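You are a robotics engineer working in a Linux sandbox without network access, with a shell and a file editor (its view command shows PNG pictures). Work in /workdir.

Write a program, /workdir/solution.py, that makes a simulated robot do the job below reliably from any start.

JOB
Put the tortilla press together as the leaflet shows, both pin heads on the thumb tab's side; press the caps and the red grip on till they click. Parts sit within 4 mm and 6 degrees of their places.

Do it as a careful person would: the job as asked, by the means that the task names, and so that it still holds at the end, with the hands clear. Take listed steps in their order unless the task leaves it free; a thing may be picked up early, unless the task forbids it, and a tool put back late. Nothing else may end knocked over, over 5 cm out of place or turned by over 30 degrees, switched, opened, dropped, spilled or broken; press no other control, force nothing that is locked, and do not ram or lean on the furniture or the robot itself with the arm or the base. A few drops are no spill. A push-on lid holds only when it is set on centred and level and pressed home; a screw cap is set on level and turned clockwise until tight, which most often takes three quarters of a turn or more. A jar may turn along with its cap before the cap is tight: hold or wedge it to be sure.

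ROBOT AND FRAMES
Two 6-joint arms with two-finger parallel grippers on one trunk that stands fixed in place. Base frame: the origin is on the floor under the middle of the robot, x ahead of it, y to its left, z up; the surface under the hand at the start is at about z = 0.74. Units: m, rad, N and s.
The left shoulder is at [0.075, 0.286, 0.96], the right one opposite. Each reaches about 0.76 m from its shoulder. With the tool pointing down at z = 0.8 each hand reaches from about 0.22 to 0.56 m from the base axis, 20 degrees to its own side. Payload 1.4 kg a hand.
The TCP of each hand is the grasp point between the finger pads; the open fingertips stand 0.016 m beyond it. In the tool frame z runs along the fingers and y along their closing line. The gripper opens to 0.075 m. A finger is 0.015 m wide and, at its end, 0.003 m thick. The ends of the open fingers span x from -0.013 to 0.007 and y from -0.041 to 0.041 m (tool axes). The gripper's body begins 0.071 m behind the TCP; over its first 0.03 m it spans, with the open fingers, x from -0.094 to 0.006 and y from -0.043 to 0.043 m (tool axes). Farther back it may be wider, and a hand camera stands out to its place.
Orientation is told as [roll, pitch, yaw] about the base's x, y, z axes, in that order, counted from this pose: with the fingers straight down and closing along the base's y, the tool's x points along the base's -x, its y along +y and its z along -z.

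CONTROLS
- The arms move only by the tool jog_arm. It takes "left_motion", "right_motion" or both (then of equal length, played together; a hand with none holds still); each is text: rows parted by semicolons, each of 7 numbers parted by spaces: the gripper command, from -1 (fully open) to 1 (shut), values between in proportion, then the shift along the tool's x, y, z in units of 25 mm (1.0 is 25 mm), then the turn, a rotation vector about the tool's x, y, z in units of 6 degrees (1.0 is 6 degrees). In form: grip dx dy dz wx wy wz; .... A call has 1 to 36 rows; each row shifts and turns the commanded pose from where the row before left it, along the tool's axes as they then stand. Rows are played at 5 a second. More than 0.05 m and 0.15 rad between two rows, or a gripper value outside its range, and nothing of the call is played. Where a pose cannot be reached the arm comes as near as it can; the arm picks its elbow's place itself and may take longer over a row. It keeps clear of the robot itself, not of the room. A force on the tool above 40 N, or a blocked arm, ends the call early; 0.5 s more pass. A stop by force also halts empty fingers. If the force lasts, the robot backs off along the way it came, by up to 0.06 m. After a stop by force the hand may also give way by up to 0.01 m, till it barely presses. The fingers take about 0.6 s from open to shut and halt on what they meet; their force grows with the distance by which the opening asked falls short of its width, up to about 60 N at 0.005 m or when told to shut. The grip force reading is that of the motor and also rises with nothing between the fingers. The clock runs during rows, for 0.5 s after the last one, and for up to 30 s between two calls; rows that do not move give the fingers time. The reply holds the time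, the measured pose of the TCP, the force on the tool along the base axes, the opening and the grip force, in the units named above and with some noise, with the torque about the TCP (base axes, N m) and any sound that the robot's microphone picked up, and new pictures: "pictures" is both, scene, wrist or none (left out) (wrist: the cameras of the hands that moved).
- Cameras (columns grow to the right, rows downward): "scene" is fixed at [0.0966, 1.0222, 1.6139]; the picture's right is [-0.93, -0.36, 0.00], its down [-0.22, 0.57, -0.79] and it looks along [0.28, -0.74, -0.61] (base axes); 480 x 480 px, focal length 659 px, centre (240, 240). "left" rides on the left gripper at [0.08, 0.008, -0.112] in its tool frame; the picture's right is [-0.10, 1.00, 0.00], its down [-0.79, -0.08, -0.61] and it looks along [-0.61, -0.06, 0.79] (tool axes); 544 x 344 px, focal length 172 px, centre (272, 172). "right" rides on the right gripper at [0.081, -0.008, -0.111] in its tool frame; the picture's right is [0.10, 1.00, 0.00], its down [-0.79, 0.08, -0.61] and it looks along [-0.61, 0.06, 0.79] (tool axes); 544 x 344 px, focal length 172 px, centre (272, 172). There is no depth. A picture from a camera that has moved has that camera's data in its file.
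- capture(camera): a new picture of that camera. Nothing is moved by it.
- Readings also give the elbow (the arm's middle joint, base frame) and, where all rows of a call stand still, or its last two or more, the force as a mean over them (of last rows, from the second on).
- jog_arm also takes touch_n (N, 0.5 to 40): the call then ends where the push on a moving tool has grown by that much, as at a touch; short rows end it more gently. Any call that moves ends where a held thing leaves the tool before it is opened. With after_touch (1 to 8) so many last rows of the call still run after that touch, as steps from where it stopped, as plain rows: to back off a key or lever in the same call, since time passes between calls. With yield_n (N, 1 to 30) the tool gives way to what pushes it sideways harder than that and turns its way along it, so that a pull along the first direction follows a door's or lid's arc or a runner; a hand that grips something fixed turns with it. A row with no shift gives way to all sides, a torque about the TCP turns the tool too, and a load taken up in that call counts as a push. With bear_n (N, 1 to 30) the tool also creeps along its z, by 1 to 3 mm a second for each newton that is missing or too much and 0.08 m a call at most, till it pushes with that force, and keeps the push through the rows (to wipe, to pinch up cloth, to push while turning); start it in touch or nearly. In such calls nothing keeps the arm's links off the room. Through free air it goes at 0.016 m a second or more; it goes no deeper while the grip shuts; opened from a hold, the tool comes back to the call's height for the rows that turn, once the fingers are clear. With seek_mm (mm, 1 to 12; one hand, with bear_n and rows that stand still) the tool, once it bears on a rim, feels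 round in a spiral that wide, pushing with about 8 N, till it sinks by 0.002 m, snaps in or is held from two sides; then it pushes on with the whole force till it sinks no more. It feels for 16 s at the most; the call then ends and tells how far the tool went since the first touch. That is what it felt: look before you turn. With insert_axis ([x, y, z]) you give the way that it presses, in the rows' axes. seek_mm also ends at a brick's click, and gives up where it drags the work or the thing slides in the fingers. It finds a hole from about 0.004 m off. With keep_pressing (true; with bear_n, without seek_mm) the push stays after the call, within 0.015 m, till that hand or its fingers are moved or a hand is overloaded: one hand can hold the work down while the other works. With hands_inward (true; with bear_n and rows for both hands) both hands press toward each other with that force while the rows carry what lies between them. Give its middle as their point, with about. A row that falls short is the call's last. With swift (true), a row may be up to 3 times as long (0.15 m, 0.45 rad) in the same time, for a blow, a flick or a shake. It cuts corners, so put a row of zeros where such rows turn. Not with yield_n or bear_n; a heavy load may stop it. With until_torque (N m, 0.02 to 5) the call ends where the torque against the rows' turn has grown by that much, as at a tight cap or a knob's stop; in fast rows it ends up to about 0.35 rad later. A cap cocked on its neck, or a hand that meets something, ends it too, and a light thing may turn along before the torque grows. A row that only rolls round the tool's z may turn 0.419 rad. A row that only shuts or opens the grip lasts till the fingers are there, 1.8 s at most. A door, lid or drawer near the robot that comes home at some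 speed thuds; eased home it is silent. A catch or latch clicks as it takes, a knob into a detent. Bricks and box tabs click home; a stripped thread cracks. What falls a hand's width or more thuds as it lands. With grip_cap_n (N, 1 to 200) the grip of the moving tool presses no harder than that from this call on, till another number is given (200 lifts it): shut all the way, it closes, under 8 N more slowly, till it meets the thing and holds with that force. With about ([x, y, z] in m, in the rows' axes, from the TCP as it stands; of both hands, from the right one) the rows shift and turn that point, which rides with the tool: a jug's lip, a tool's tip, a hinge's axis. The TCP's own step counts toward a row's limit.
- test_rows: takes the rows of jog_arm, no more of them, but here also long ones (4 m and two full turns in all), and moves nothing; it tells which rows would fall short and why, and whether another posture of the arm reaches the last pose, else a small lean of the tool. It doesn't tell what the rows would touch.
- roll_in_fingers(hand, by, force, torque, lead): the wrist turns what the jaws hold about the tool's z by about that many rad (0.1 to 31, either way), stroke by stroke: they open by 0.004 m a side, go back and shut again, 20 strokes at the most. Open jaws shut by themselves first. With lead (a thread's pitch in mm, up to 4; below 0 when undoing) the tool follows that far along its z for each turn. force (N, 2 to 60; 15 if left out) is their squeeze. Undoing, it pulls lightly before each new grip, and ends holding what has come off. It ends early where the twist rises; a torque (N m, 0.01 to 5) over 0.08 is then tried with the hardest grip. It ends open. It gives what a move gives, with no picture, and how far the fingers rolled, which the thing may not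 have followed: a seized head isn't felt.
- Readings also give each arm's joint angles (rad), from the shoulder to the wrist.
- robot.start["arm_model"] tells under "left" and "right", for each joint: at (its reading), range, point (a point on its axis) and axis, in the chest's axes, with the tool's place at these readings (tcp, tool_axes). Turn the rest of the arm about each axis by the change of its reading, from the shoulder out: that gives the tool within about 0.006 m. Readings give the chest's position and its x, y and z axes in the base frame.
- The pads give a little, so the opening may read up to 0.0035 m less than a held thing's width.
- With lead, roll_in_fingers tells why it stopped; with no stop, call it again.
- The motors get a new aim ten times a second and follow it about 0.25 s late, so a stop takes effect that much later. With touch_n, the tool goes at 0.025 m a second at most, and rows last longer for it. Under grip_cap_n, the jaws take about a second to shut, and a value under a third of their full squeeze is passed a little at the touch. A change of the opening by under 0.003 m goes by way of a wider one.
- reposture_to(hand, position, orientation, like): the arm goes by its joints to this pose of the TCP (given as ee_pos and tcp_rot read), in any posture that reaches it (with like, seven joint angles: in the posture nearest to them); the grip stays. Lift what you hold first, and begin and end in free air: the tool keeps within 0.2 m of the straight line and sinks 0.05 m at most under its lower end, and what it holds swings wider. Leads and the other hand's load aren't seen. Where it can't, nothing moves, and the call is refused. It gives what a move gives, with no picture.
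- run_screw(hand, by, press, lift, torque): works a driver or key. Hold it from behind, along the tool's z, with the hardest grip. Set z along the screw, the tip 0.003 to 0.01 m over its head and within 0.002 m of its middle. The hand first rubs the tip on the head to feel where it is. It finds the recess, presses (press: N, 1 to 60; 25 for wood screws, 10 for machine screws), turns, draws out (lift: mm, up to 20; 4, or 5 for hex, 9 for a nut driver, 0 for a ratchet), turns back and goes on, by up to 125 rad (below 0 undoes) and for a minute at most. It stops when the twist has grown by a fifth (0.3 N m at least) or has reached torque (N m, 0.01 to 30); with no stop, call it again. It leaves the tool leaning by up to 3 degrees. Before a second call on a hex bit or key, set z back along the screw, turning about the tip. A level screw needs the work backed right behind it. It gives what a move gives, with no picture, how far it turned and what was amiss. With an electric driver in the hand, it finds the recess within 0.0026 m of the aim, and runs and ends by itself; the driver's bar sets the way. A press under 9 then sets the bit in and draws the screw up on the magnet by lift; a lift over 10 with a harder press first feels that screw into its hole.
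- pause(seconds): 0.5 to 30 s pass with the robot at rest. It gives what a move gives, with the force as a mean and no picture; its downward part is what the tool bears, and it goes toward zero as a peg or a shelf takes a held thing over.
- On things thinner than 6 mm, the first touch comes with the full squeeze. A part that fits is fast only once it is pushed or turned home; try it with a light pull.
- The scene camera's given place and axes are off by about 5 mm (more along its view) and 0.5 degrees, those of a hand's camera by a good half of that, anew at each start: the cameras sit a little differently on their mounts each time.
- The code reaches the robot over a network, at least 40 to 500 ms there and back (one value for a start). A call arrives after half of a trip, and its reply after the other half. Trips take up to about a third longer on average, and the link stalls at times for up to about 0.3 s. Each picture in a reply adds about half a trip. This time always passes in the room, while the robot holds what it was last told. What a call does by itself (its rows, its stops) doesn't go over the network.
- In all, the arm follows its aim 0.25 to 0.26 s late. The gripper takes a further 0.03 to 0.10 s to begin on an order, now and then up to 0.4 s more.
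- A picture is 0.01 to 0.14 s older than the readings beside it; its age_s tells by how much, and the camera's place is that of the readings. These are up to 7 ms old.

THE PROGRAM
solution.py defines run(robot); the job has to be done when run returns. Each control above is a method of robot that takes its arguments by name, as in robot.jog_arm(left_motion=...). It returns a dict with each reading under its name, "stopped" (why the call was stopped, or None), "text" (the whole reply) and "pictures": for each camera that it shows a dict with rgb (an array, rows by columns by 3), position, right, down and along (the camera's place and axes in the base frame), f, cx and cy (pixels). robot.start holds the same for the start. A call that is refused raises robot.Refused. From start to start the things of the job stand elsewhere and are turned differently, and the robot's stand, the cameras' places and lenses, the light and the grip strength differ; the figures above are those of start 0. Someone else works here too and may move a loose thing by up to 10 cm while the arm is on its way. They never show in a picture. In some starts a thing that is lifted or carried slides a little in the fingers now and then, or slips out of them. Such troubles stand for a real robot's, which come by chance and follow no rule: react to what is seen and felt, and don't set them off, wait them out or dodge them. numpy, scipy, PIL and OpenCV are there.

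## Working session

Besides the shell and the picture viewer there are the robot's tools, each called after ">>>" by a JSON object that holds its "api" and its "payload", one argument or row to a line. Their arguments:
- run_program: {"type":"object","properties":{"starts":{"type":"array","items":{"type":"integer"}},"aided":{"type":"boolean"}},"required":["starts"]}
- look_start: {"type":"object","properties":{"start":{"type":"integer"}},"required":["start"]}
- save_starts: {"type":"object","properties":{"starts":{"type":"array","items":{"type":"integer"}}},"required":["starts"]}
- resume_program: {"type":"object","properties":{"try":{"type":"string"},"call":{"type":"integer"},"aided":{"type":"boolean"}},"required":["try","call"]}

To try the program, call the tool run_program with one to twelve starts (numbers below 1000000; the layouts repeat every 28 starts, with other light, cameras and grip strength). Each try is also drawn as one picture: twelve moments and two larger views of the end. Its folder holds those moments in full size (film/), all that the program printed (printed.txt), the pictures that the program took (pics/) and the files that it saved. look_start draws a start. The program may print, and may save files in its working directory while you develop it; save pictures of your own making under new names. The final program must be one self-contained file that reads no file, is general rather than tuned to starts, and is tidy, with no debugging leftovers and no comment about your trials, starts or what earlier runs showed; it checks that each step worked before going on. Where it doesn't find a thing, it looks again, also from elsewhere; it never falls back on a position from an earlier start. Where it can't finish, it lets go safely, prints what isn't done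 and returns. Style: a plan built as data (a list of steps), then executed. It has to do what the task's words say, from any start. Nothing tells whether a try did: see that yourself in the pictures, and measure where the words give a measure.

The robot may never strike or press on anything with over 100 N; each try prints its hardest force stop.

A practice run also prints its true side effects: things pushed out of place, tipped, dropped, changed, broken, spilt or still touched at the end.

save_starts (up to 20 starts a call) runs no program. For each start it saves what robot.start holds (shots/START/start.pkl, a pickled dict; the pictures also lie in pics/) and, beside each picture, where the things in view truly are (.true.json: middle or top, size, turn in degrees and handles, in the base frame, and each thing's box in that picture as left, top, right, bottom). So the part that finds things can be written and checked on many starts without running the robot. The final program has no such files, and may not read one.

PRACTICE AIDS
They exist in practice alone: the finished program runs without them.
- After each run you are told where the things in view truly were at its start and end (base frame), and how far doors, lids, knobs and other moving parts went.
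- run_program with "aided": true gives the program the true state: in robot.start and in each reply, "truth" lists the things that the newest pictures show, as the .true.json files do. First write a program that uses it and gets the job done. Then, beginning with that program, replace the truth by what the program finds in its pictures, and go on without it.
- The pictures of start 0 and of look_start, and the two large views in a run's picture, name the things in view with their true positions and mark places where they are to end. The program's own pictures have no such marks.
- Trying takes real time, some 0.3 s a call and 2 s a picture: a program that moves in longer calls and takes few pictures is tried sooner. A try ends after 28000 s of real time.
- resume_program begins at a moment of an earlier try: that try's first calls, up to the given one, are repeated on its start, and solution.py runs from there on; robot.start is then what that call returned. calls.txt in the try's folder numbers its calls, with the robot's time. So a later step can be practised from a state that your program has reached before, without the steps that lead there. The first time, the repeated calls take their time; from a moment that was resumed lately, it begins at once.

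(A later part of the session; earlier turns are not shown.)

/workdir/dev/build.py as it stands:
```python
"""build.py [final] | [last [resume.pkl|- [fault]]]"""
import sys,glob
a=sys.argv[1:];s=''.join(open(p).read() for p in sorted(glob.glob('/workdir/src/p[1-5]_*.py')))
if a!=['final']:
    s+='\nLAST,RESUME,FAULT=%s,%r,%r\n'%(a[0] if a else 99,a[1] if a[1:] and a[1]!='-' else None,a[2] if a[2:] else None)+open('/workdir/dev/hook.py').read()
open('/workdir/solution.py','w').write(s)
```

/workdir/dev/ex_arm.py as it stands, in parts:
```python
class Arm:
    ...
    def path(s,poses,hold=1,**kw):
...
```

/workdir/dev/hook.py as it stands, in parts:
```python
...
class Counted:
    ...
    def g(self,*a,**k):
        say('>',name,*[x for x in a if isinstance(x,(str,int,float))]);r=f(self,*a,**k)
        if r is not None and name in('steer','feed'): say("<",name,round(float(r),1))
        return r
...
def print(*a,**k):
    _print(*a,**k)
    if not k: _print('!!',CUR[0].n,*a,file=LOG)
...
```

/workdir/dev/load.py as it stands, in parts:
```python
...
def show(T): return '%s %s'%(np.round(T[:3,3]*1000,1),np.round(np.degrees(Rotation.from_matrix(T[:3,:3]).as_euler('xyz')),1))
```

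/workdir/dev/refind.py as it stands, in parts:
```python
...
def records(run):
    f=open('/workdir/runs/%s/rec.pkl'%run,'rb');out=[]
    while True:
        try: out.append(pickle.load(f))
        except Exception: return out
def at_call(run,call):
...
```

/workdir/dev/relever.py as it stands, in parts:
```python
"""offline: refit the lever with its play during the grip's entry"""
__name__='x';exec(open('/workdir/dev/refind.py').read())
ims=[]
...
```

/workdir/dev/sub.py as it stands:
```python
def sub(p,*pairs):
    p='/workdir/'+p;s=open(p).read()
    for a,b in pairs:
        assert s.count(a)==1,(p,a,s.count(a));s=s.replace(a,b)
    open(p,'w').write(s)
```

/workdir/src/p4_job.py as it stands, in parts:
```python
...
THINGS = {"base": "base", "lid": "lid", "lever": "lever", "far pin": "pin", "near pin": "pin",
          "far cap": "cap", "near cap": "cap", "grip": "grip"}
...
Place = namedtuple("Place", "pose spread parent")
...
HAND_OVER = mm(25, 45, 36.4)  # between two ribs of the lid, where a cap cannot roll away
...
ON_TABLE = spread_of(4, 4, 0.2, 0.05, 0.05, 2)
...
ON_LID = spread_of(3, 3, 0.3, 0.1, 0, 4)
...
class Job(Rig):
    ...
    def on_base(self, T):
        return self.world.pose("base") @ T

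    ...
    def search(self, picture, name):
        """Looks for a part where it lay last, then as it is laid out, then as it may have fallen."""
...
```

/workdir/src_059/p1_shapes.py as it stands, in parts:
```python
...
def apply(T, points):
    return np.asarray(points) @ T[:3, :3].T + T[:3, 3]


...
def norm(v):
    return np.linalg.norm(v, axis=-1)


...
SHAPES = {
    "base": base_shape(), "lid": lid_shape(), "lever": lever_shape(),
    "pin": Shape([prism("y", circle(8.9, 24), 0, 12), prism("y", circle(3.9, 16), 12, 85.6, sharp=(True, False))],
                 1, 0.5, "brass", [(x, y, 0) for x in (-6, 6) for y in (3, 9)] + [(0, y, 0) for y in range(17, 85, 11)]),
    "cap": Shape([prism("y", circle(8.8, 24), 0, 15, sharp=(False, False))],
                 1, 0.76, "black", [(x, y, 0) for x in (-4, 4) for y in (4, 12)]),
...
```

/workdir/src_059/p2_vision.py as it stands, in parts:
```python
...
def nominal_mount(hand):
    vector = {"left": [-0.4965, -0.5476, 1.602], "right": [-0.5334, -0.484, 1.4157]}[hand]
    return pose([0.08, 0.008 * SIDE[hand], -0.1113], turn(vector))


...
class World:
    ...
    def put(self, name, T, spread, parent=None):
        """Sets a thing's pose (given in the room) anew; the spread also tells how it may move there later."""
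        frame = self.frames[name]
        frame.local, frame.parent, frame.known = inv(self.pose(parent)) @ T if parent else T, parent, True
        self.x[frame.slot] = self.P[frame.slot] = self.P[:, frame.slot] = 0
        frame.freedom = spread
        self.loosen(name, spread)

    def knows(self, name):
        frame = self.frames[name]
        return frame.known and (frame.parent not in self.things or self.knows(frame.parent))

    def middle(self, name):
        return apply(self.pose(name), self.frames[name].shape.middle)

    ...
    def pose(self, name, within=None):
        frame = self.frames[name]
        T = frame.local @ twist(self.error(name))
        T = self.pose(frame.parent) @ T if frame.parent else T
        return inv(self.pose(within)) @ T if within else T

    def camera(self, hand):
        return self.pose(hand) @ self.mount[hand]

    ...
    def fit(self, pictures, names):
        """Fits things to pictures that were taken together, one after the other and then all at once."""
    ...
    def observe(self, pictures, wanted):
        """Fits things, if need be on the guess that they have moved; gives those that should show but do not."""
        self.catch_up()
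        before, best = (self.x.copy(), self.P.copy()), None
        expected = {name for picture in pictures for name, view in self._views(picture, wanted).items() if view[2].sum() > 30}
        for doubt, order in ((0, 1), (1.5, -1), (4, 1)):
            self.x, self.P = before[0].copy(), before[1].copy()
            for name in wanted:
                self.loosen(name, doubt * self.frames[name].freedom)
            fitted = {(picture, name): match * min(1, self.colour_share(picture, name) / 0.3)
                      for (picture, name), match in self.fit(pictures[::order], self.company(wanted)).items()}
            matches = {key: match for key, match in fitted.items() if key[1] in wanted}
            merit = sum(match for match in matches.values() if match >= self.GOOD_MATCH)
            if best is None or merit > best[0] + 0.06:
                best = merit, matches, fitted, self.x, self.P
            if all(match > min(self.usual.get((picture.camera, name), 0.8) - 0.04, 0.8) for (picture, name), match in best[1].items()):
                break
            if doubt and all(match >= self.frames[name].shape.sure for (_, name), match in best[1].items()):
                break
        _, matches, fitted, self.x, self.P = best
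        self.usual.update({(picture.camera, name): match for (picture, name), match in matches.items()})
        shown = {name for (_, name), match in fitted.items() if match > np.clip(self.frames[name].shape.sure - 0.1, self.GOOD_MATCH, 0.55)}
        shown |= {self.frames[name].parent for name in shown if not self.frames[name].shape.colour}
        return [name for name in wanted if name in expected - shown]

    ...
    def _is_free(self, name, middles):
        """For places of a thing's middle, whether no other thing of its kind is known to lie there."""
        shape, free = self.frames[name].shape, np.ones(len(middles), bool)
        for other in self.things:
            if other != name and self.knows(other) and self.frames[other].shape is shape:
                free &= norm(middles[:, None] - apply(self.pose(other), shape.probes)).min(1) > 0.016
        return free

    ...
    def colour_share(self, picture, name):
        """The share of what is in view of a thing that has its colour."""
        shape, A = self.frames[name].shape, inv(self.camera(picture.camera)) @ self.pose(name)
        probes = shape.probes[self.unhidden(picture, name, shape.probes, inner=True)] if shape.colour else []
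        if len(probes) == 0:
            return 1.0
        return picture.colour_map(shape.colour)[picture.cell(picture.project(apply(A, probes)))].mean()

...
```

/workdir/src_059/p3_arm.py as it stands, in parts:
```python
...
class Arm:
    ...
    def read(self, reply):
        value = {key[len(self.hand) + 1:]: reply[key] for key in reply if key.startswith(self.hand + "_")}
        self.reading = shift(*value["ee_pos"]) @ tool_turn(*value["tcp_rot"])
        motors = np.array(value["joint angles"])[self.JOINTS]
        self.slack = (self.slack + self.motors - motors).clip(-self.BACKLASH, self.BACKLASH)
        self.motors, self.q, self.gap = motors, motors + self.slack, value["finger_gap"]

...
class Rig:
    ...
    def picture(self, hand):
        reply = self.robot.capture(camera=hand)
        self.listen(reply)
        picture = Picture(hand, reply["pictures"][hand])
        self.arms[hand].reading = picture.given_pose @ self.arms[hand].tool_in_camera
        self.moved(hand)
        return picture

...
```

```bash
cd /workdir && cat dev/refind.py; grep -n "_is_free" src/*.py; grep -n "^def norm" -A4 src/p1_shapes.py; grep -n "^def apply" -A4 src/p1_shapes.py; grep -n "class Shape" -A26 src/p1_shapes.py; ls runs/062_start19602 | head -30
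```

```text
"""refind.py RUN:call:name ...  offline search on a saved picture"""
exec(open('/workdir/dev/load.py').read())
import re
def records(run):
    f=open('/workdir/runs/%s/rec.pkl'%run,'rb');out=[]
    while True:
        try: out.append(pickle.load(f))
        except Exception: return out
def at_call(run,call):
    ks=[(int(k),int(n)) for k,n in re.findall(r'== saved (\d+) call (\d+)',open('/workdir/runs/%s/dev.txt'%run).read()) if int(n)<call]
    g=load_job(run,max(ks,key=lambda a:a[1])[0]);w=g.world
    for r in records(run):
        if r[1]<call and r[0]=='play': a=g.arms[r[2]];a.q,a.reading,a.gap=r[6:9];a.slack=np.zeros(6)
        if r[1]<call and r[0]=='look': last=r[3]
    for h in HANDS: g.moved(h)
    caps=[int(l.split()[0]) for l in open('/workdir/runs/%s/calls.txt'%run) if 'capture' in l]
    names=sorted((os.path.basename(f)[:-4] for f in glob.glob('/workdir/runs/%s/pics/*.png'%run) if '/000_' not in f),key=lambda s:int(s.split('_')[0]))
    assert len(caps)==len(names),(len(caps),len(names));p=load_pic(run,names[caps.index(call)])
    g.arms[p.camera].reading=p.given_pose@g.arms[p.camera].tool_in_camera;g.moved(p.camera)
    return g,p,last
_fit=World.fit
def fit(w,pictures,names):
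    T=w.pose(names[0]);r=_fit(w,pictures,names)
    if VERB: print('   try',show(T),'->',show(w.pose(names[0])),['%.2f'%v for v in r.values()])
    return r
World.fit=fit
VERB=os.environ.get('V')
if __name__=='__main__':
    ims=[]
    for a in sys.argv[1:]:
        run,call,name=a.split(':');g,p,last=at_call(run,int(call));w=g.world
        T=last.get(name,w.pose(name));g.forget(name);g.last_places[name]=Place(T,None,'left');t=time.time();g.search(p,name)
        print(a,w.knows(name),show(w.pose(name)),'%.0fs'%(time.time()-t))
        f='/tmp/rf%d.png'%len(ims);Image.fromarray(overlay(w,p)).save(f);ims.append(f)
    print(' '.join(ims))
src/p2_vision.py:401:    def _is_free(self, name, middles):
src/p2_vision.py:429:                    likely = (bonus > 0.4) & self._is_free(name, grid + apply(T, shape.middle))
src/p2_vision.py:473:            results.append((match * self._is_free(name, apply(T_fitted, [frame.shape.middle]))[0], T, self.x, self.P))
111:def norm(v):
112-    return np.linalg.norm(v, axis=-1)
113-
114-
115-FINGERS_DOWN = spin(y=np.pi)
92:def apply(T, points):
93-    return np.asarray(points) @ T[:3, :3].T + T[:3, 3]
94-
95-
96-def adjoint(T):
195:class Shape:
196-    """Points along the edges of a thing, its solids, the match that proves it, and where its colour must show."""
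197-
198-    def __init__(self, pieces, step, sure, colour=None, probes=()):
199-        a, b, n1, n2, crease = map(np.array, zip(*[e for edges, _ in pieces for e in edges]))
200-        self.solids = [s for _, solids in pieces for s in solids]
201-        length = norm(b - a)
202-        count = np.maximum(1, np.round(length / (step * MM))).astype(int)
203-        i = np.repeat(np.arange(len(a)), count)
204-        t = np.concatenate([(np.arange(c) + 0.5) / c for c in count])
205-        self.points, self.spans = a[i] + (b - a)[i] * t[:, None], ((b - a) / count[:, None])[i]
206-        self.n1, self.n2, self.crease = n1[i], n2[i], crease[i]
207-        self.sure, self.colour, self.probes = sure, colour, np.array(probes, float) * MM
208-        self.middle, self.length = self.points.mean(0), np.ptp(self.points, axis=0).max()
209-
210-    def edges_facing(self, eye):
211-        view = eye - self.points
212-        view /= norm(view)[:, None]
213-        f1, f2 = (view * self.n1).sum(1), (view * self.n2).sum(1)
214-        return np.flatnonzero(((f1 > 0) != (f2 > 0)) | (self.crease & (f1 > 0.08) & (f2 > 0.08)))
215-
216-
217-# The base's frame lies on the table under the plate's middle; x runs to the lid's hinge, y to the caps.
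218-EAR_IN, EAR_OUT = 21.2, 30.7
219-HINGE, PIVOT = (97.6, 30.0), (-97.1, 56.4)
220-
221-
calls.txt
dev.txt
film
film.png
ov
pics
printed.txt
rec.pkl
solution.py
state_1.pkl
state_2.pkl
state_3.pkl
state_4.pkl
state_5.pkl
state_6.pkl
state_7.pkl
```

```bash
cd /workdir && python3 - <<'E'
exec(open('dev/sub.py').read())
sub('src/p2_vision.py',
('''    def _is_free(self, name, middles):
        """For places of a thing's middle, whether no other thing of its kind is known to lie there."""
        shape, free = self.frames[name].shape, np.ones(len(middles), bool)
        for other in self.things:
            if other != name and self.knows(other) and self.frames[other].shape is shape:
                free &= norm(middles[:, None] - apply(self.pose(other), shape.probes)).min(1) > 0.016
        return free
''','''    def _is_free(self, picture, name, middles):
        """For places of a thing's middle, whether no other thing of its kind is known to lie in that line of sight."""
        shape, eye = self.frames[name].shape, self.camera(picture.camera)[:3, 3]
        rays, free = (middles - eye) / norm(middles - eye)[:, None], np.ones(len(middles), bool)
        for other in self.things:
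            if other != name and self.knows(other) and self.frames[other].shape is shape:
                free &= norm(np.cross(rays[:, None], apply(self.pose(other), shape.probes) - eye)).min(1) > 0.013
        return free

    def _worth(self, picture, name):
        """What a fit is worth, from 0 to 1: the thing's colour has to show, and a loose thing must not be its twin."""
        itself = self.frames[name].parent is not None or self._is_free(picture, name, [self.middle(name)])[0]
        return itself * min(1, self.colour_share(picture, name) / 0.3)
'''),
('self._is_free(name, grid + apply(T, shape.middle))','self._is_free(picture, name, grid + apply(T, shape.middle))'),
('self._is_free(name, apply(T_fitted, [frame.shape.middle]))[0]','self._is_free(picture, name, [self.middle(name)])[0]'),
('''match * min(1, self.colour_share(picture, name) / 0.3)
                      for''','''match * self._worth(picture, name)
                      for'''))
E
cat dev/load.py
cat > dev/twin.py <<'E'
"""twin.py RUN:call ... the search for the near cap from the hand-over spot, offline"""
exec(open('/workdir/dev/refind.py').read().split("if __name__")[0])
for a in sys.argv[1:]:
    run,call,name=a.split(':');g,p,last=at_call(run,int(call));w=g.world
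    for n in ('base',): 
        if n in last: w.put(n,last[n],ON_TABLE)
    w.frames[name].known=False;w.fit([p],list(THINGS))
    g.last_places[name]=Place(g.on_base(HAND_OVER),ON_LID,None);t=time.time();g.search(p,name)
    print(a,w.knows(name),show(w.pose(name,'base')),'%.0fs'%(time.time()-t),flush=True)
E
grep -A1 -h "> search" runs/062_*/dev.txt | grep "cap" | cut -c1-100; for d in runs/062_*; do grep -A1 "> search .* cap" $d/dev.txt | grep "look\|find" | awk -v d=${d#runs/} '{print d":"$1":"$4" "$5}'; done > /tmp/list.txt; cat /tmp/list.txt; grep -H "odd spot" runs/062_*/printed.txt | sed 's/:.*FAULT odd/ odd/'
```

```text
exec(open('/workdir/dev/off.py').read())
from PIL import Image
def load_pic(run,name):
    j=json.load(open('/workdir/runs/%s/pics/%s.json'%(run,name)));j['rgb']=np.array(Image.open('/workdir/runs/%s/pics/%s.png'%(run,name)).convert('RGB'))
    return Picture(name.split('_')[1],j)
class Fake:
    def __init__(s,start): s.start=start
def load_job(run,k):
    d=pickle.load(open('/workdir/runs/%s/state_%s.pkl'%(run,k),'rb'));g=Job(Fake(d['start']));w=g.world
    for k,v in d['frames'].items(): w.frames[k].__dict__.update(v)
    w.x,w.P,w.mount=d['x'],d['P'],d['mount'];g.__dict__.update(d['job']);g.held={h:Hold(*x) for h,x in g.held.items()}
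    for h in HANDS: g.arms[h].__dict__.update(d['arms'][h])
    w.last_seen=d['seen'];w.usual=d['usual']
    for h in HANDS: g.moved(h)
    return g
def show(T): return '%s %s'%(np.round(T[:3,3]*1000,1),np.round(np.degrees(Rotation.from_matrix(T[:3,:3]).as_euler('xyz')),1))
> search near cap
   610 look l0.0/0.0 near cap 0.00 [376.3  47.9 777.9] [ 0.1 -0.1  0.1] x3
> search far cap
   333 look l1.8/0.1 far cap 0.61 ~[-22.9  -6.2   6.7] [ 0.  -0.  -4.3] x3
> search near cap
   717 look l2.9/0.3 near cap 0.92 [446.1  46.7 777.5] [ 0.   0.  -0.9] x3
> search far cap
   327 look l4.7/0.1 far cap 0.83 ~[-40.7  -1.2   6.8] [ 0.1 -0.  -6.9] x2
> search near cap
   717 look l6.5/0.2 near cap 0.81 [415.1  66.8 778. ] [-0.  -0.  -0.1] x2
> search far cap
   351 look l4.6/0.2 far cap 0.88 ~[-38.2  -1.8   6.5] [  0.    0.  -11.3] x2
> search near cap
   712 look l5.9/0.2 near cap 0.91 [409.   47.7 777.3] [0.1 0.1 1.3] x2
> search near cap
   676 look l2.7/0.3 near cap 0.95 [449.7  27.1 777.6] [ 0.1  0.  -2.7] x3
> search near cap
   619 look l2.4/0.0 near cap 0.85 [437.9  85.4 777.4] [ 0.1  0.1 -8. ] x3
> search near cap
   648 look l2.4/0.2 near cap 0.77 [443.2  41.1 777.8] [-0.   0.  -7.7] x3
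062_start19600:610:near cap
062_start19602:333:far cap
062_start19602:717:near cap
062_start19604:327:far cap
062_start19604:717:near cap
062_start19610:351:far cap
062_start19610:712:near cap
062_start19612:676:near cap
062_start19617:619:near cap
062_start19621:648:near cap
runs/062_start19600/printed.txt odd spot -15 55 14
runs/062_start19602/printed.txt odd spot 58 30 30
runs/062_start19602/printed.txt odd spot 45 -45 -18
runs/062_start19604/printed.txt odd spot 58 30 -2
runs/062_start19604/printed.txt odd spot 62 36 5
runs/062_start19610/printed.txt odd spot 58 30 -15
runs/062_start19610/printed.txt odd spot 58 30 4
runs/062_start19612/printed.txt odd spot 45 -45 30
runs/062_start19617/printed.txt odd spot -38 50 16
runs/062_start19621/printed.txt odd spot -52 32 -17
```

```bash
cd /workdir && export OMP_NUM_THREADS=1; (head -5 /tmp/list.txt | tr '\n' '\0' | xargs -0 timeout 300 python3 dev/twin.py > /tmp/t1.txt 2>&1 &) ; tail -5 /tmp/list.txt | tr '\n' '\0' | xargs -0 timeout 300 python3 dev/twin.py; sleep 5; cat /tmp/t1.txt
```

```text
062_start19610:351:far cap True [59.3 31.4 36.6] [  0.    0.  -11.6] 0s
062_start19610:712:near cap True [57.1 31.9 36.6] [ 0. -0. -2.] 0s
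062_start19612:676:near cap True [ 60.9 -45.8  32.6] [ 0.1  0.1 33.4] 1s
062_start19617:619:near cap True [-36.5  49.6  32. ] [ 0.1 -0.  18.7] 1s
062_start19621:648:near cap True [-50.8  27.6  32.4] [  0.6  -0.1 -25.5] 1s
062_start19600:610:near cap True [-15.2  58.7  30.2] [-0.2  0.2 12.6] 1s
062_start19602:333:far cap True [62.7 29.4 32.3] [ 0.   0.  32.3] 1s
062_start19602:717:near cap True [ 63.5 -57.2  32.3] [ 0.3 -0.  -5.7] 1s
062_start19604:327:far cap True [58.4 31.4 36.6] [ 0.  0. -7.] 0s
062_start19604:717:near cap True [62.3 35.9 36.6] [ 0.  -0.  -1.8] 0s
```

```bash
cd /workdir && n=$(grep -n "does not click" runs/062_start19624/dev.txt | head -1 | cut -d: -f1); sed -n "$((n-52)),$((n+12))p" runs/062_start19624/dev.txt | cut -c1-220
```

```text
318 jog_ l p[442.7   1.4 783.3] gap 16.6 F[-5.2, 4.0, 1.3]
319 jog_ l p[443.7   0.6 783. ] gap 16.6 F[-3.9, 2.7, 1.2]
   320 look l0.3/0.1 far cap 0.98 ~[-1.7 18.8  0.2] [-0.2  0.3  0.1] H[-12.6  -0.1  16. ] [-150.6   -0.    90. ] | base 0.80 [353.3 -51.7 740.5] [ 0.1 -0.  -2.4] x1
321 jog_ l p[445.   -1.4 783.3] gap 16.6 F[-5.3, 4.0, 1.3]
322 jog_ l p[444.4  -2.1 782.2] gap 16.6 F[-4.7, 3.0, 0.9]
   323 look l0.5/0.1 far cap 0.98 ~[-1.  15.9 -1. ] [ 0.1 -0.1 -0.2] H[-12.6  -0.1  15.9] [-150.8   -0.    90. ] | base 0.79 [353.3 -51.7 740.5] [ 0.1 -0.  -2.4] x1
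324 jog_ l p[446.1  -5.6 784.4] gap 16.6 F[-4.5, 3.6, -0.3]
325 jog_ l p[443.5  -6.9 783.8] gap 16.6 F[-4.3, 4.0, 0.7]
   326 look l0.5/0.1 far cap 0.96 ~[-1.2 11.3  0.1] [-0.1  0.2  0.2] H[-12.6  -0.1  15.8] [-151.1   -0.    90. ] | base 0.79 [353.3 -51.7 740.5] [ 0.1 -0.  -2.4] x1
327 jog_ l p[445.9  -6.8 783.5] gap 16.6 F[-5.1, 3.7, 0.6]
328 jog_ l p[443.6  -8.6 782.5] gap 16.6 F[5.7, -2.2, -2.2]
   329 look l0.8/0.1 far cap 0.98 ~[-1.7 10.4 -2.8] [ 0.3  0.1 -0.3] H[-12.6  -0.1  15.8] [-151.2   -0.    90. ] | base 0.79 [353.3 -51.7 740.5] [ 0.1 -0.  -2.4] x1
330 jog_ l p[444.6  -9.8 783.9] gap 16.6 F[-4.1, 3.0, -1.3]
331 jog_ l p[444.9 -10.1 785.2] gap 16.6 F[2.2, -0.2, -3.6]
   332 look l0.5/0.1 far cap 0.98 ~[0.1 9.1 0.1] [0.1 0.1 0.1] H[-12.5  -0.1  15.7] [-151.2   -0.    90. ] | base 0.77 [353.3 -51.7 740.5] [ 0.1 -0.  -2.4] x1
333 jog_ l p[444.4 -10.9 784.1] gap 16.6 F[-1.7, 2.1, -0.2]
334 jog_ l p[444.1 -11.6 784.7] gap 16.6 F[1.9, 0.9, -1.9]
   335 look l0.3/0.2 far cap 0.99 ~[-0.4  7.4  0. ] [ 0.2 -0.1  0. ] H[-12.5  -0.   15.7] [-151.3   -0.    90. ] | base 0.78 [353.3 -51.7 740.5] [ 0.1 -0.  -2.4] x1
336 jog_ l p[443.4 -12.5 784.2] gap 16.6 F[-3.8, 3.4, -0.7]
337 jog_ l p[443.1 -13.3 784.1] gap 16.6 F[-3.0, 3.8, -0.6]
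   338 look l0.7/0.1 far cap 0.99 ~[-0.6  5.5 -0.3] [ 0.2  0.  -0. ] H[-12.5  -0.1  15.7] [-151.3   -0.    90. ] | base 0.79 [353.2 -51.7 740.5] [ 0.1 -0.  -2.3] x1
339 jog_ l p[443.1 -16.4 784. ] gap 16.6 F[-2.5, 3.1, -0.1]
> feed left 2.5
   340 look l0.3/0.1 far cap 0.99 ~[-0.7  2.5 -0.6] [-0.1  0.  -0.1] H[-12.5  -0.1  15.7] [-151.3   -0.    90. ] | base 0.79 [353.2 -51.7 740.5] [ 0.1 -0.  -2.4] x1
341 jog_ r p[ 441.  -121.4  767. ] gap 5.0 F[-1.6, -3.6, 0.8]
342 jog_ l p[442.8 -18.  784.3] gap 16.6 F[-4.1, 5.8, 0.2]
343 jog_ r p[ 441.1 -121.   767.3] gap 5.0 F[-4.0, -5.7, 1.1]
344 jog_ l p[442.7 -19.3 784.5] gap 16.6 F[-2.2, 5.6, -0.5]
345 jog_ r p[ 441.  -120.6  767.4] gap 5.0 F[-2.8, -7.5, 1.1]
346 jog_ l p[442.6 -20.2 784.6] gap 16.6 F[-5.4, 7.7, 0.2]
347 jog_ r p[ 440.8 -120.1  767.3] gap 5.0 F[-3.0, -7.9, 0.6]
348 jog_ l p[442.6 -21.  784.9] gap 16.6 F[-2.1, 7.8, -0.5]
349 jog_ r p[ 440.7 -119.7  767.4] gap 5.0 F[-3.5, -8.8, 1.4]
350 jog_ l p[442.5 -21.5 785. ] gap 16.6 F[-1.9, 9.4, -0.2]
351 jog_ r p[ 440.2 -119.2  767.2] gap 5.0 F[-4.0, -10.5, 0.7]
352 jog_ l p[442.2 -22.  785.4] gap 16.6 F[-3.2, 12.2, -0.7]
353 jog_ r p[ 439.7 -118.8  767.4] gap 5.0 F[-2.9, -11.4, 0.8]
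354 jog_ l p[442.1 -22.5 785.7] gap 16.6 F[-2.4, 12.5, -0.4]
355 jog_ r p[ 439.3 -118.8  767.4] gap 5.0 F[-2.2, -12.3, 0.8]
356 jog_ l p[442.  -23.1 785.8] gap 16.6 F[-4.7, 15.2, -0.8]
357 jog_ r p[ 439.2 -118.3  767.6] gap 5.0 F[-1.4, -14.0, -0.3]
358 jog_ l p[441.9 -23.1 785.9] gap 16.6 F[-4.3, 14.6, -0.7]
359 jog_ r p[ 439.  -118.2  767.6] gap 5.0 F[-3.9, -14.6, 0.1]
360 jog_ l p[441.8 -23.1 785.9] gap 16.6 F[-4.2, 14.6, -0.8]
361 jog_ l p[442.3 -21.3 785.3] gap 16.6 F[0.2, 8.1, -0.8]
362 jog_ r p[ 438.5 -119.3  766.9] gap 5.0 F[-4.1, -9.6, -0.5]
363 jog_ l p[442.7 -19.  784.6] gap 16.6 F[-1.6, 4.5, 0.3]
364 jog_ r p[ 438.9 -120.6  766.6] gap 5.0 F[-1.6, -4.3, 0.2]
365 jog_ l p[445.  -12.5 783. ] gap 16.6 F[-0.3, -0.5, 1.6]
366 jog_ r p[ 439.7 -123.6  766.1] gap 5.0 F[0.8, 0.8, 0.2]
367 jog_ l p[444.    3.4 776.7] gap 16.6 F[5.2, -3.2, -1.4]
   368 look l1.0/0.3 far cap 0.98 ~[-4.1 18.1 -9.3] [1.7 1.4 0.8] H[-12.5  -0.1  15.7] [-151.3   -0.    90. ] | base 0.80 [354.8 -49.7 740.6] [ 0.1 -0.  -2.1] x1
!! 368 press the far cap on: the far cap does not click
> recover
369 jog_ r p[ 439.6 -123.8  766.1] gap 5.0 F[0.5, 1.2, -0.3]
370 jog_ l p[442.3   4.6 775.3] gap 16.6 F[4.3, -2.0, -1.9]
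371 jog_ r p[ 439.5 -124.   766. ] gap 5.0 F[1.3, 1.1, -0.6]
372 jog_ l p[442.4   5.1 775. ] gap 16.6 F[2.2, -2.1, -0.7]
373 jog_ r p[ 439.3 -123.9  766. ] gap 5.0 F[0.5, -0.8, -0.3]
374 jog_ l p[442.3   7.6 773.6] gap 16.6 F[1.7, -0.3, -0.3]
> withdraw left
375 jog_ l p[441.5  39.2 768. ] gap 16.6 F[4.7, -3.5, -1.6]
376 jog_ l p[443.8  31.6 775.1] gap 16.6 F[0.7, -0.2, -1.8]
377 jog_ l p[444.9  31.1 885.4] gap 16.6 F[0.1, -0.1, -3.0]
378 repo l p[444.7  32.2 884.7] gap 16.6 F[-0.1, -0.2, -0.5]
```

```bash
cd /workdir && export OMP_NUM_THREADS=1; timeout 250 python3 dev/mock.py 3 | tail -2; timeout 100 python3 dev/mock.py 5 0.02 2 | tail -2; python3 dev/build.py final && python3 dev/lint.py; diff solution_059.py solution.py; cp solution.py solution_063.py; cp -r src src_063
```

```text
The press is put together.
601 calls 4 s
The press is put together.
722 calls 6 s
1864 lines; longest 139
653c653
<             fitted = {(picture, name): match * min(1, self.colour_share(picture, name) / 0.3)
---
>             fitted = {(picture, name): match * self._worth(picture, name)
681,683c681,684
<     def _is_free(self, name, middles):
<         """For places of a thing's middle, whether no other thing of its kind is known to lie there."""
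<         shape, free = self.frames[name].shape, np.ones(len(middles), bool)
---
>     def _is_free(self, picture, name, middles):
>         """For places of a thing's middle, whether no other thing of its kind is known to lie in that line of sight."""
>         shape, eye = self.frames[name].shape, self.camera(picture.camera)[:3, 3]
>         rays, free = (middles - eye) / norm(middles - eye)[:, None], np.ones(len(middles), bool)
686c687
<                 free &= norm(middles[:, None] - apply(self.pose(other), shape.probes)).min(1) > 0.016
---
>                 free &= norm(np.cross(rays[:, None], apply(self.pose(other), shape.probes) - eye)).min(1) > 0.013
688a690,694
>     def _worth(self, picture, name):
>         """What a fit is worth, from 0 to 1: the thing's colour has to show, and a loose thing must not be its twin."""
>         itself = self.frames[name].parent is not None or self._is_free(picture, name, [self.middle(name)])[0]
>         return itself * min(1, self.colour_share(picture, name) / 0.3)
> 
709c715
<                     likely = (bonus > 0.4) & self._is_free(name, grid + apply(T, shape.middle))
---
>                     likely = (bonus > 0.4) & self._is_free(picture, name, grid + apply(T, shape.middle))
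753c759
<             results.append((match * self._is_free(name, apply(T_fitted, [frame.shape.middle]))[0], T, self.x, self.P))
---
>             results.append((match * self._is_free(picture, name, [self.middle(name)])[0], T, self.x, self.P))
1238,1239c1244,1246
<         """Whether a cap lies where one hand leaves it for the other."""
<         return THINGS[name] == "cap" and norm(self.world.pose(name, "base")[:3, 3] - HAND_OVER[:3, 3]) < 0.04
---
>         """Whether a part is a cap that lies on the lid, where the left hand reaches it."""
>         x, y, z = self.world.pose(name, "base")[:3, 3] / MM
>         return THINGS[name] == "cap" and np.hypot(x, y) < 92 and z > 24
1443c1450,1451
<             place, spread = (self.on_base(HAND_OVER), ON_LID) if self.holds_cap_by_sides(hand) else (self.place_to_leave(name), ANYHOW)
---
>             to_lid = self.holds_cap_by_sides(hand)
>             place = self.on_base(HAND_OVER) if to_lid else self.place_to_leave(name)
1444a1453,1457
>             self.travel(hand, mm(z=30) @ place @ inv(world.pose(name, hand)))
>             if to_lid:  # pressing may have pushed the base aside
>                 world.loosen("base", ON_TABLE)
>                 world.observe([self.picture(hand)], ["base"])
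>                 place = self.on_base(HAND_OVER)
1446d1458
<             self.travel(hand, mm(z=30) @ goal)
1449c1461
<             self.release(name, levelled(place), spread)
---
>             self.release(name, levelled(place), ON_LID if to_lid else ANYHOW)
1780c1792
<         """Frees the hands, puts back what has to be taken anew, and looks for what was lost from sight."""
---
>         """Frees the hands, looks for what was lost from sight, and puts back what has to be taken anew."""
1797,1799d1808
<         for hand in list(self.held):
<             if start_anew or isinstance(trouble, Askew) or self.holds_cap_by_sides(hand):
<                 self.put_back(hand)
1804a1814,1816
>         for hand in list(self.held):
>             if start_anew or isinstance(trouble, Askew) or self.holds_cap_by_sides(hand):
>                 self.put_back(hand)
```

```bash
cd /workdir && cat > dev/rays.py <<'E'
exec(open('/workdir/dev/refind.py').read().split("def at_call")[0])
out=[]
for d in sorted(glob.glob('/workdir/runs/05[48]_*')+glob.glob('/workdir/runs/062_*')):
    run=os.path.basename(d);L={}
    for l in open(d+'/dev.txt'):
        m=re.match(r'\s+(\d+) (look|find) (.*)',l)
        if m: L.setdefault(int(m.group(1)),[]).append(m.group(3))
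    for r in records(run):
        if r[0]!='look': continue
        P=r[3]
        for a,b,k in (('far pin','near pin','pin'),('near pin','far pin','pin'),('far cap','near cap','cap'),('near cap','far cap','cap')):
            t=' '.join(L.get(r[1],[]))
            if a in P and b in P and a in t and not re.search(a+r' \S+ (H|~[^|]*H)',t):
                for c in r[2]:
                    eye=(P[c]@nominal_mount(c))[:3,3];u=apply(P[a],SHAPES[k].middle)-eye;u/=norm(u)
                    out.append((norm(np.cross(u,apply(P[b],SHAPES[k].probes)-eye)).min()*1000,run,r[1],a,c,'~' in t))
out.sort();print(len(out))
seen=Counter()
for o in out:
    if o[0]<32 and seen[o[1],o[3]]<1: print('%.1f'%o[0],*o[1:])
    seen[o[1],o[3]]+=1
E
OMP_NUM_THREADS=1 timeout 200 python3 dev/rays.py | head -30
```

```text
2933
0.2 062_start19621 710 near cap right False
1.5 062_start19617 683 near cap right False
1.8 062_start19602 781 near cap right False
2.3 062_start19612 794 near cap right False
21.9 062_start19604 717 near cap left False
26.6 062_start19610 712 near cap left False
32.0 062_start19617 175 far pin left True
```

>>> {"api": "run_program", "payload": {
  "starts": [22401,22403,22405,22407,22409,22411,22413,22415,22417,22419,22422,22424]
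}}

```text
start 22401: the program ran to its end; ended at 907 s after 671 calls; force stops 0; side effects: none; picture: runs/063_start22401/film.png
truly, at the start (base frame, m): press base middle [0.503, 0.013, 0.775], turned -85.0 degrees; press lid middle [0.539, 0.321, 0.769], turned -87.0 degrees; press lever middle [0.536, 0.198, 0.767], turned -87.0 degrees; brass pin middle [0.45, -0.209, 0.757], turned -180.0 degrees; brass pin middle [0.505, -0.209, 0.757], turned -180.0 degrees; lever grip middle [0.612, -0.205, 0.759], turned -180.0 degrees; pin cap middle [0.559, -0.162, 0.757], turned 180.0 degrees; pin cap middle [0.559, -0.222, 0.757], turned 180.0 degrees; lid board middle [0.532, 0.283, 0.748], turned -87.0 degrees; pin board middle [0.525, -0.205, 0.746], turned -90.0 degrees
truly, at the end (base frame, m): press base middle [0.35, 0.002, 0.775], turned -89.0 degrees; press lid middle [0.365, -0.001, 0.773], turned -89.0 degrees; press lever middle [0.344, 0.002, 0.797], turned -89.0 degrees; brass pin middle [0.448, 0.001, 0.77], turned -179.0 degrees; lever grip middle [0.428, 0.003, 0.795], turned -89.0 degrees; pin cap middle [0.447, 0.042, 0.77], turned -179.0 degrees; pin cap middle [0.252, 0.041, 0.796], turned -179.0 degrees; lid board middle [0.532, 0.283, 0.748], turned -87.0 degrees; pin board middle [0.524, -0.205, 0.746], turned -90.0 degrees
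The press is put together.

start 22403: the program ran to its end; ended at 975 s after 753 calls; force stops 0; side effects: none; picture: runs/063_start22403/film.png
truly, at the start (base frame, m): press base middle [0.543, 0.086, 0.775], turned -93.0 degrees; press lid middle [0.528, 0.446, 0.769], turned -84.0 degrees; press lever middle [0.53, 0.324, 0.767], turned -84.0 degrees; brass pin middle [0.45, -0.109, 0.757], turned -180.0 degrees; brass pin middle [0.505, -0.109, 0.757], turned -180.0 degrees; lever grip middle [0.612, -0.105, 0.759], turned -180.0 degrees; pin cap middle [0.559, -0.062, 0.757], turned 180.0 degrees; pin cap middle [0.559, -0.122, 0.757], turned 180.0 degrees; lid board middle [0.522, 0.408, 0.748], turned -84.0 degrees; pin board middle [0.525, -0.105, 0.746], turned -90.0 degrees
truly, at the end (base frame, m): press base middle [0.369, 0.084, 0.775], turned -89.0 degrees; press lid middle [0.384, 0.08, 0.773], turned -89.0 degrees; press lever middle [0.363, 0.084, 0.797], turned -89.0 degrees; brass pin middle [0.467, 0.085, 0.77], turned -179.0 degrees; lever grip middle [0.447, 0.086, 0.795], turned -89.0 degrees; pin cap middle [0.271, 0.122, 0.796], turned -179.0 degrees; pin cap middle [0.466, 0.126, 0.77], turned -179.0 degrees; lid board middle [0.522, 0.408, 0.748], turned -84.0 degrees; pin board middle [0.533, -0.1, 0.746], turned -90.0 degrees
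The press is put together.

start 22405: the program ran to its end; ended at 968 s after 730 calls; force stops 0; side effects: none; picture: runs/063_start22405/film.png
truly, at the start (base frame, m): press base middle [0.496, 0.085, 0.775], turned -97.0 degrees; press lid middle [0.542, 0.392, 0.769], turned -89.0 degrees; press lever middle [0.535, 0.27, 0.767], turned -89.0 degrees; brass pin middle [0.45, -0.161, 0.757], turned -178.0 degrees; brass pin middle [0.505, -0.159, 0.757], turned -178.0 degrees; lever grip middle [0.612, -0.152, 0.759], turned -179.0 degrees; pin cap middle [0.558, -0.111, 0.757], turned -179.0 degrees; pin cap middle [0.56, -0.171, 0.757], turned -179.0 degrees; lid board middle [0.534, 0.355, 0.748], turned -89.0 degrees; pin board middle [0.525, -0.154, 0.746], turned -89.0 degrees
truly, at the end (base frame, m): press base middle [0.363, 0.049, 0.775], turned -88.0 degrees; press lid middle [0.379, 0.045, 0.773], turned -88.0 degrees; press lever middle [0.357, 0.048, 0.797], turned -88.0 degrees; brass pin middle [0.461, 0.051, 0.77], turned -178.0 degrees; brass pin middle [0.266, 0.044, 0.796], turned 2.0 degrees; lever grip middle [0.441, 0.051, 0.795], turned -88.0 degrees; pin cap middle [0.459, 0.091, 0.77], turned -178.0 degrees; pin cap middle [0.265, 0.085, 0.796], turned -178.0 degrees; lid board middle [0.534, 0.355, 0.748], turned -89.0 degrees; pin board middle [0.524, -0.153, 0.746], turned -88.0 degrees
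push the near pin through from the thumb tab's side: the near pin sticks 3 mm before its place
The press is put together.

start 22407: the program ran to its end; ended at 969 s after 719 calls; force stops 0; side effects: none; picture: runs/063_start22407/film.png
truly, at the start (base frame, m): press base middle [0.499, 0.025, 0.775], turned -86.0 degrees; press lid middle [0.526, 0.339, 0.769], turned -86.0 degrees; press lever middle [0.526, 0.216, 0.767], turned -86.0 degrees; brass pin middle [0.45, -0.209, 0.757], turned -180.0 degrees; brass pin middle [0.505, -0.209, 0.757], turned -180.0 degrees; lever grip middle [0.612, -0.205, 0.759], turned -180.0 degrees; pin cap middle [0.559, -0.162, 0.757], turned 180.0 degrees; pin cap middle [0.559, -0.222, 0.757], turned 180.0 degrees; lid board middle [0.52, 0.301, 0.748], turned -86.0 degrees
truly, at the end (base frame, m): press base middle [0.367, 0.008, 0.775], turned -88.0 degrees; press lid middle [0.381, 0.005, 0.773], turned -88.0 degrees; press lever middle [0.36, 0.008, 0.797], turned -88.0 degrees; brass pin middle [0.464, 0.01, 0.77], turned 2.0 degrees; brass pin middle [0.269, 0.004, 0.796], turned -178.0 degrees; lever grip middle [0.444, 0.011, 0.795], turned -88.0 degrees; pin cap middle [0.268, 0.045, 0.796], turned -178.0 degrees; pin cap middle [0.462, 0.051, 0.77], turned 2.0 degrees; lid board middle [0.52, 0.301, 0.748], turned -86.0 degrees; pin board middle [0.525, -0.205, 0.746], turned -90.0 degrees
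The press is put together.

start 22409: the program ran to its end; ended at 1005 s after 723 calls; force stops 0; side effects: none; picture: runs/063_start22409/film.png
truly, at the start (base frame, m): press base middle [0.525, 0.09, 0.775], turned -88.0 degrees; press lid middle [0.551, 0.382, 0.769], turned -96.0 degrees; press lever middle [0.528, 0.262, 0.767], turned -96.0 degrees; brass pin middle [0.45, -0.159, 0.757], turned -180.0 degrees; brass pin middle [0.505, -0.159, 0.757], turned -180.0 degrees; lever grip middle [0.612, -0.155, 0.759], turned -180.0 degrees; pin cap middle [0.559, -0.112, 0.757], turned 180.0 degrees; pin cap middle [0.559, -0.172, 0.757], turned 180.0 degrees; lid board middle [0.538, 0.346, 0.748], turned -96.0 degrees; pin board middle [0.525, -0.155, 0.746], turned -90.0 degrees
truly, at the end (base frame, m): press base middle [0.342, 0.05, 0.775], turned -87.0 degrees; press lid middle [0.356, 0.047, 0.773], turned -87.0 degrees; press lever middle [0.336, 0.051, 0.797], turned -86.0 degrees; brass pin middle [0.438, 0.055, 0.77], turned -177.0 degrees; brass pin middle [0.244, 0.044, 0.796], turned -177.0 degrees; lever grip middle [0.419, 0.057, 0.795], turned -86.0 degrees; pin cap middle [0.242, 0.085, 0.796], turned -177.0 degrees; pin cap middle [0.436, 0.096, 0.77], turned 3.0 degrees; lid board middle [0.538, 0.346, 0.748], turned -96.0 degrees; pin board middle [0.529, -0.154, 0.746], turned -90.0 degrees
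The press is put together.

start 22411: the program ran to its end; ended at 950 s after 703 calls; force stops 0; side effects: none; picture: runs/063_start22411/film.png
truly, at the start (base frame, m): press base middle [0.535, 0.124, 0.775], turned -99.0 degrees; press lid middle [0.536, 0.43, 0.769], turned -92.0 degrees; press lever middle [0.522, 0.308, 0.767], turned -92.0 degrees; brass pin middle [0.45, -0.109, 0.757], turned -180.0 degrees; brass pin middle [0.505, -0.109, 0.757], turned -180.0 degrees; lever grip middle [0.612, -0.105, 0.759], turned -180.0 degrees; pin cap middle [0.559, -0.062, 0.757], turned 180.0 degrees; pin cap middle [0.559, -0.122, 0.757], turned 180.0 degrees; pin board middle [0.525, -0.105, 0.746], turned -90.0 degrees; lid board middle [0.526, 0.393, 0.748], turned -92.0 degrees
truly, at the end (base frame, m): press base middle [0.369, 0.071, 0.775], turned -89.0 degrees; press lid middle [0.383, 0.067, 0.773], turned -88.0 degrees; press lever middle [0.363, 0.072, 0.797], turned -88.0 degrees; brass pin middle [0.465, 0.073, 0.77], turned 1.0 degrees; lever grip middle [0.446, 0.076, 0.795], turned -88.0 degrees; pin cap middle [0.27, 0.109, 0.796], turned -179.0 degrees; pin cap middle [0.464, 0.114, 0.77], turned 1.0 degrees; lid board middle [0.526, 0.393, 0.748], turned -92.0 degrees; pin board middle [0.526, -0.106, 0.746], turned -91.0 degrees
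The press is put together.

start 22413: the program ran to its end; ended at 947 s after 669 calls; force stops 0; side effects: none; picture: runs/063_start22413/film.png
truly, at the start (base frame, m): press base middle [0.547, 0.083, 0.775], turned -88.0 degrees; press lid middle [0.537, 0.382, 0.769], turned -87.0 degrees; press lever middle [0.533, 0.259, 0.767], turned -87.0 degrees; brass pin middle [0.45, -0.159, 0.757], turned -180.0 degrees; brass pin middle [0.505, -0.159, 0.757], turned -180.0 degrees; lever grip middle [0.612, -0.155, 0.759], turned -180.0 degrees; pin cap middle [0.559, -0.112, 0.757], turned 180.0 degrees; pin cap middle [0.559, -0.172, 0.757], turned 180.0 degrees; lid board middle [0.53, 0.344, 0.748], turned -87.0 degrees; pin board middle [0.525, -0.155, 0.746], turned -90.0 degrees
truly, at the end (base frame, m): press base middle [0.345, 0.044, 0.775], turned -90.0 degrees; press lid middle [0.359, 0.04, 0.773], turned -89.0 degrees; press lever middle [0.339, 0.044, 0.797], turned -89.0 degrees; brass pin middle [0.442, 0.044, 0.77], turned -179.0 degrees; brass pin middle [0.247, 0.043, 0.796], turned -180.0 degrees; lever grip middle [0.422, 0.045, 0.795], turned -89.0 degrees; pin cap middle [0.441, 0.085, 0.77], turned -179.0 degrees; pin cap middle [0.247, 0.084, 0.796], turned -180.0 degrees; lid board middle [0.53, 0.344, 0.748], turned -87.0 degrees; pin board middle [0.525, -0.155, 0.746], turned -90.0 degrees
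The press is put together.

start 22415: the program ran to its end; ended at 1066 s after 853 calls; force stops 0; side effects: none; picture: runs/063_start22415/film.png
truly, at the start (base frame, m): press base middle [0.51, 0.04, 0.775], turned -82.0 degrees; press lid middle [0.55, 0.321, 0.769], turned -91.0 degrees; press lever middle [0.537, 0.199, 0.767], turned -91.0 degrees; brass pin middle [0.45, -0.209, 0.757], turned -180.0 degrees; brass pin middle [0.505, -0.209, 0.757], turned -180.0 degrees; lever grip middle [0.612, -0.205, 0.759], turned -180.0 degrees; pin cap middle [0.559, -0.162, 0.757], turned 180.0 degrees; pin cap middle [0.559, -0.222, 0.757], turned 180.0 degrees; lid board middle [0.54, 0.284, 0.748], turned -91.0 degrees; pin board middle [0.525, -0.205, 0.746], turned -90.0 degrees
truly, at the end (base frame, m): press base middle [0.362, 0.003, 0.775], turned -90.0 degrees; press lid middle [0.376, -0.001, 0.773], turned -90.0 degrees; press lever middle [0.355, 0.003, 0.797], turned -90.0 degrees; brass pin middle [0.459, 0.001, 0.77], turned 180.0 degrees; lever grip middle [0.439, 0.003, 0.795], turned -90.0 degrees; pin cap middle [0.459, 0.042, 0.77], turned 180.0 degrees; pin cap middle [0.264, 0.043, 0.796], turned 180.0 degrees; lid board middle [0.54, 0.284, 0.748], turned -91.0 degrees; pin board middle [0.525, -0.204, 0.746], turned -90.0 degrees
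The press is put together.

start 22417: the program ran to its end; ended at 1064 s after 812 calls; force stops 0; side effects: none; picture: runs/063_start22417/film.png
truly, at the start (base frame, m): press base middle [0.528, 0.101, 0.775], turned -109.0 degrees; press lid middle [0.532, 0.425, 0.769], turned -90.0 degrees; press lever middle [0.522, 0.303, 0.767], turned -90.0 degrees; brass pin middle [0.45, -0.109, 0.757], turned -180.0 degrees; brass pin middle [0.505, -0.109, 0.757], turned -180.0 degrees; lever grip middle [0.612, -0.105, 0.759], turned -180.0 degrees; pin cap middle [0.559, -0.062, 0.757], turned 180.0 degrees; pin cap middle [0.559, -0.122, 0.757], turned 180.0 degrees; pin board middle [0.525, -0.105, 0.746], turned -90.0 degrees; lid board middle [0.522, 0.388, 0.748], turned -90.0 degrees
truly, at the end (base frame, m): press base middle [0.343, 0.056, 0.775], turned -89.0 degrees; press lid middle [0.358, 0.053, 0.773], turned -89.0 degrees; press lever middle [0.336, 0.056, 0.797], turned -89.0 degrees; brass pin middle [0.44, 0.056, 0.77], turned -179.0 degrees; brass pin middle [0.245, 0.054, 0.796], turned 1.0 degrees; lever grip middle [0.42, 0.057, 0.795], turned -89.0 degrees; pin cap middle [0.245, 0.095, 0.796], turned -179.0 degrees; pin cap middle [0.439, 0.097, 0.77], turned -179.0 degrees; lid board middle [0.522, 0.388, 0.748], turned -90.0 degrees; pin board middle [0.531, -0.104, 0.746], turned -91.0 degrees
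lay the lever into the tall fork: the lever has slipped out of the left hand
The press is put together.

start 22419: the program ran to its end; ended at 1101 s after 663 calls; force stops 0; side effects: none; picture: runs/063_start22419/film.png
truly, at the start (base frame, m): press base middle [0.546, 0.072, 0.775], turned -91.0 degrees; press lid middle [0.535, 0.385, 0.769], turned -91.0 degrees; press lever middle [0.522, 0.263, 0.767], turned -91.0 degrees; brass pin middle [0.45, -0.159, 0.757], turned -180.0 degrees; brass pin middle [0.505, -0.159, 0.757], turned -180.0 degrees; lever grip middle [0.612, -0.155, 0.759], turned -180.0 degrees; pin cap middle [0.559, -0.112, 0.757], turned 180.0 degrees; pin cap middle [0.559, -0.172, 0.757], turned 180.0 degrees; lid board middle [0.525, 0.348, 0.748], turned -91.0 degrees; pin board middle [0.525, -0.155, 0.746], turned -90.0 degrees
truly, at the end (base frame, m): press base middle [0.357, 0.033, 0.775], turned -91.0 degrees; press lid middle [0.372, 0.029, 0.773], turned -91.0 degrees; press lever middle [0.351, 0.034, 0.797], turned -91.0 degrees; brass pin middle [0.454, 0.031, 0.77], turned 179.0 degrees; brass pin middle [0.26, 0.034, 0.796], turned 179.0 degrees; lever grip middle [0.435, 0.033, 0.795], turned -91.0 degrees; pin cap middle [0.26, 0.075, 0.796], turned -1.0 degrees; pin cap middle [0.455, 0.072, 0.77], turned -1.0 degrees; lid board middle [0.525, 0.348, 0.748], turned -91.0 degrees; pin board middle [0.525, -0.155, 0.746], turned -90.0 degrees
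The press is put together.

start 22422: the program ran to its end; ended at 1004 s after 758 calls; force stops 0; side effects: none; picture: runs/063_start22422/film.png
truly, at the start (base frame, m): press base middle [0.537, -0.044, 0.775], turned -90.0 degrees; press lid middle [0.548, 0.23, 0.769], turned -91.0 degrees; press lever middle [0.536, 0.108, 0.767], turned -91.0 degrees; brass pin middle [0.45, -0.309, 0.757], turned -180.0 degrees; brass pin middle [0.505, -0.309, 0.757], turned -180.0 degrees; lever grip middle [0.612, -0.305, 0.759], turned -180.0 degrees; pin cap middle [0.559, -0.262, 0.757], turned 180.0 degrees; pin cap middle [0.559, -0.322, 0.757], turned 180.0 degrees; lid board middle [0.538, 0.193, 0.748], turned -91.0 degrees; pin board middle [0.525, -0.305, 0.746], turned -90.0 degrees
truly, at the end (base frame, m): press base middle [0.34, -0.011, 0.775], turned -87.0 degrees; press lid middle [0.354, -0.013, 0.773], turned -87.0 degrees; press lever middle [0.333, -0.011, 0.797], turned -86.0 degrees; brass pin middle [0.436, -0.007, 0.77], turned -177.0 degrees; brass pin middle [0.242, -0.017, 0.796], turned -177.0 degrees; lever grip middle [0.417, -0.005, 0.795], turned -86.0 degrees; pin cap middle [0.434, 0.034, 0.77], turned -177.0 degrees; pin cap middle [0.24, 0.024, 0.796], turned -177.0 degrees; pin board middle [0.524, -0.305, 0.746], turned -90.0 degrees; lid board middle [0.538, 0.193, 0.748], turned -91.0 degrees
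lay the lid into the low fork: the base does not show where it was
The press is put together.

start 22424: the program ran to its end; ended at 935 s after 666 calls; force stops 0; side effects: none; picture: runs/063_start22424/film.png
truly, at the start (base frame, m): press base middle [0.496, -0.096, 0.775], turned -92.0 degrees; press lid middle [0.554, 0.224, 0.769], turned -94.0 degrees; press lever middle [0.535, 0.102, 0.767], turned -94.0 degrees; brass pin middle [0.45, -0.309, 0.757], turned -180.0 degrees; brass pin middle [0.505, -0.309, 0.757], turned -180.0 degrees; lever grip middle [0.612, -0.305, 0.759], turned -180.0 degrees; pin cap middle [0.559, -0.262, 0.757], turned 180.0 degrees; pin cap middle [0.559, -0.322, 0.757], turned 180.0 degrees; lid board middle [0.542, 0.187, 0.748], turned -94.0 degrees; pin board middle [0.525, -0.305, 0.746], turned -90.0 degrees
truly, at the end (base frame, m): press base middle [0.344, -0.051, 0.775], turned -93.0 degrees; press lid middle [0.358, -0.055, 0.773], turned -93.0 degrees; press lever middle [0.338, -0.051, 0.797], turned -93.0 degrees; brass pin middle [0.441, -0.057, 0.77], turned -3.0 degrees; brass pin middle [0.247, -0.047, 0.796], turned 177.0 degrees; lever grip middle [0.421, -0.055, 0.795], turned -93.0 degrees; pin cap middle [0.443, -0.016, 0.77], turned 177.0 degrees; pin cap middle [0.249, -0.006, 0.796], turned 177.0 degrees; pin board middle [0.525, -0.305, 0.746], turned -90.0 degrees; lid board middle [0.542, 0.187, 0.748], turned -94.0 degrees
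The press is put together.
```

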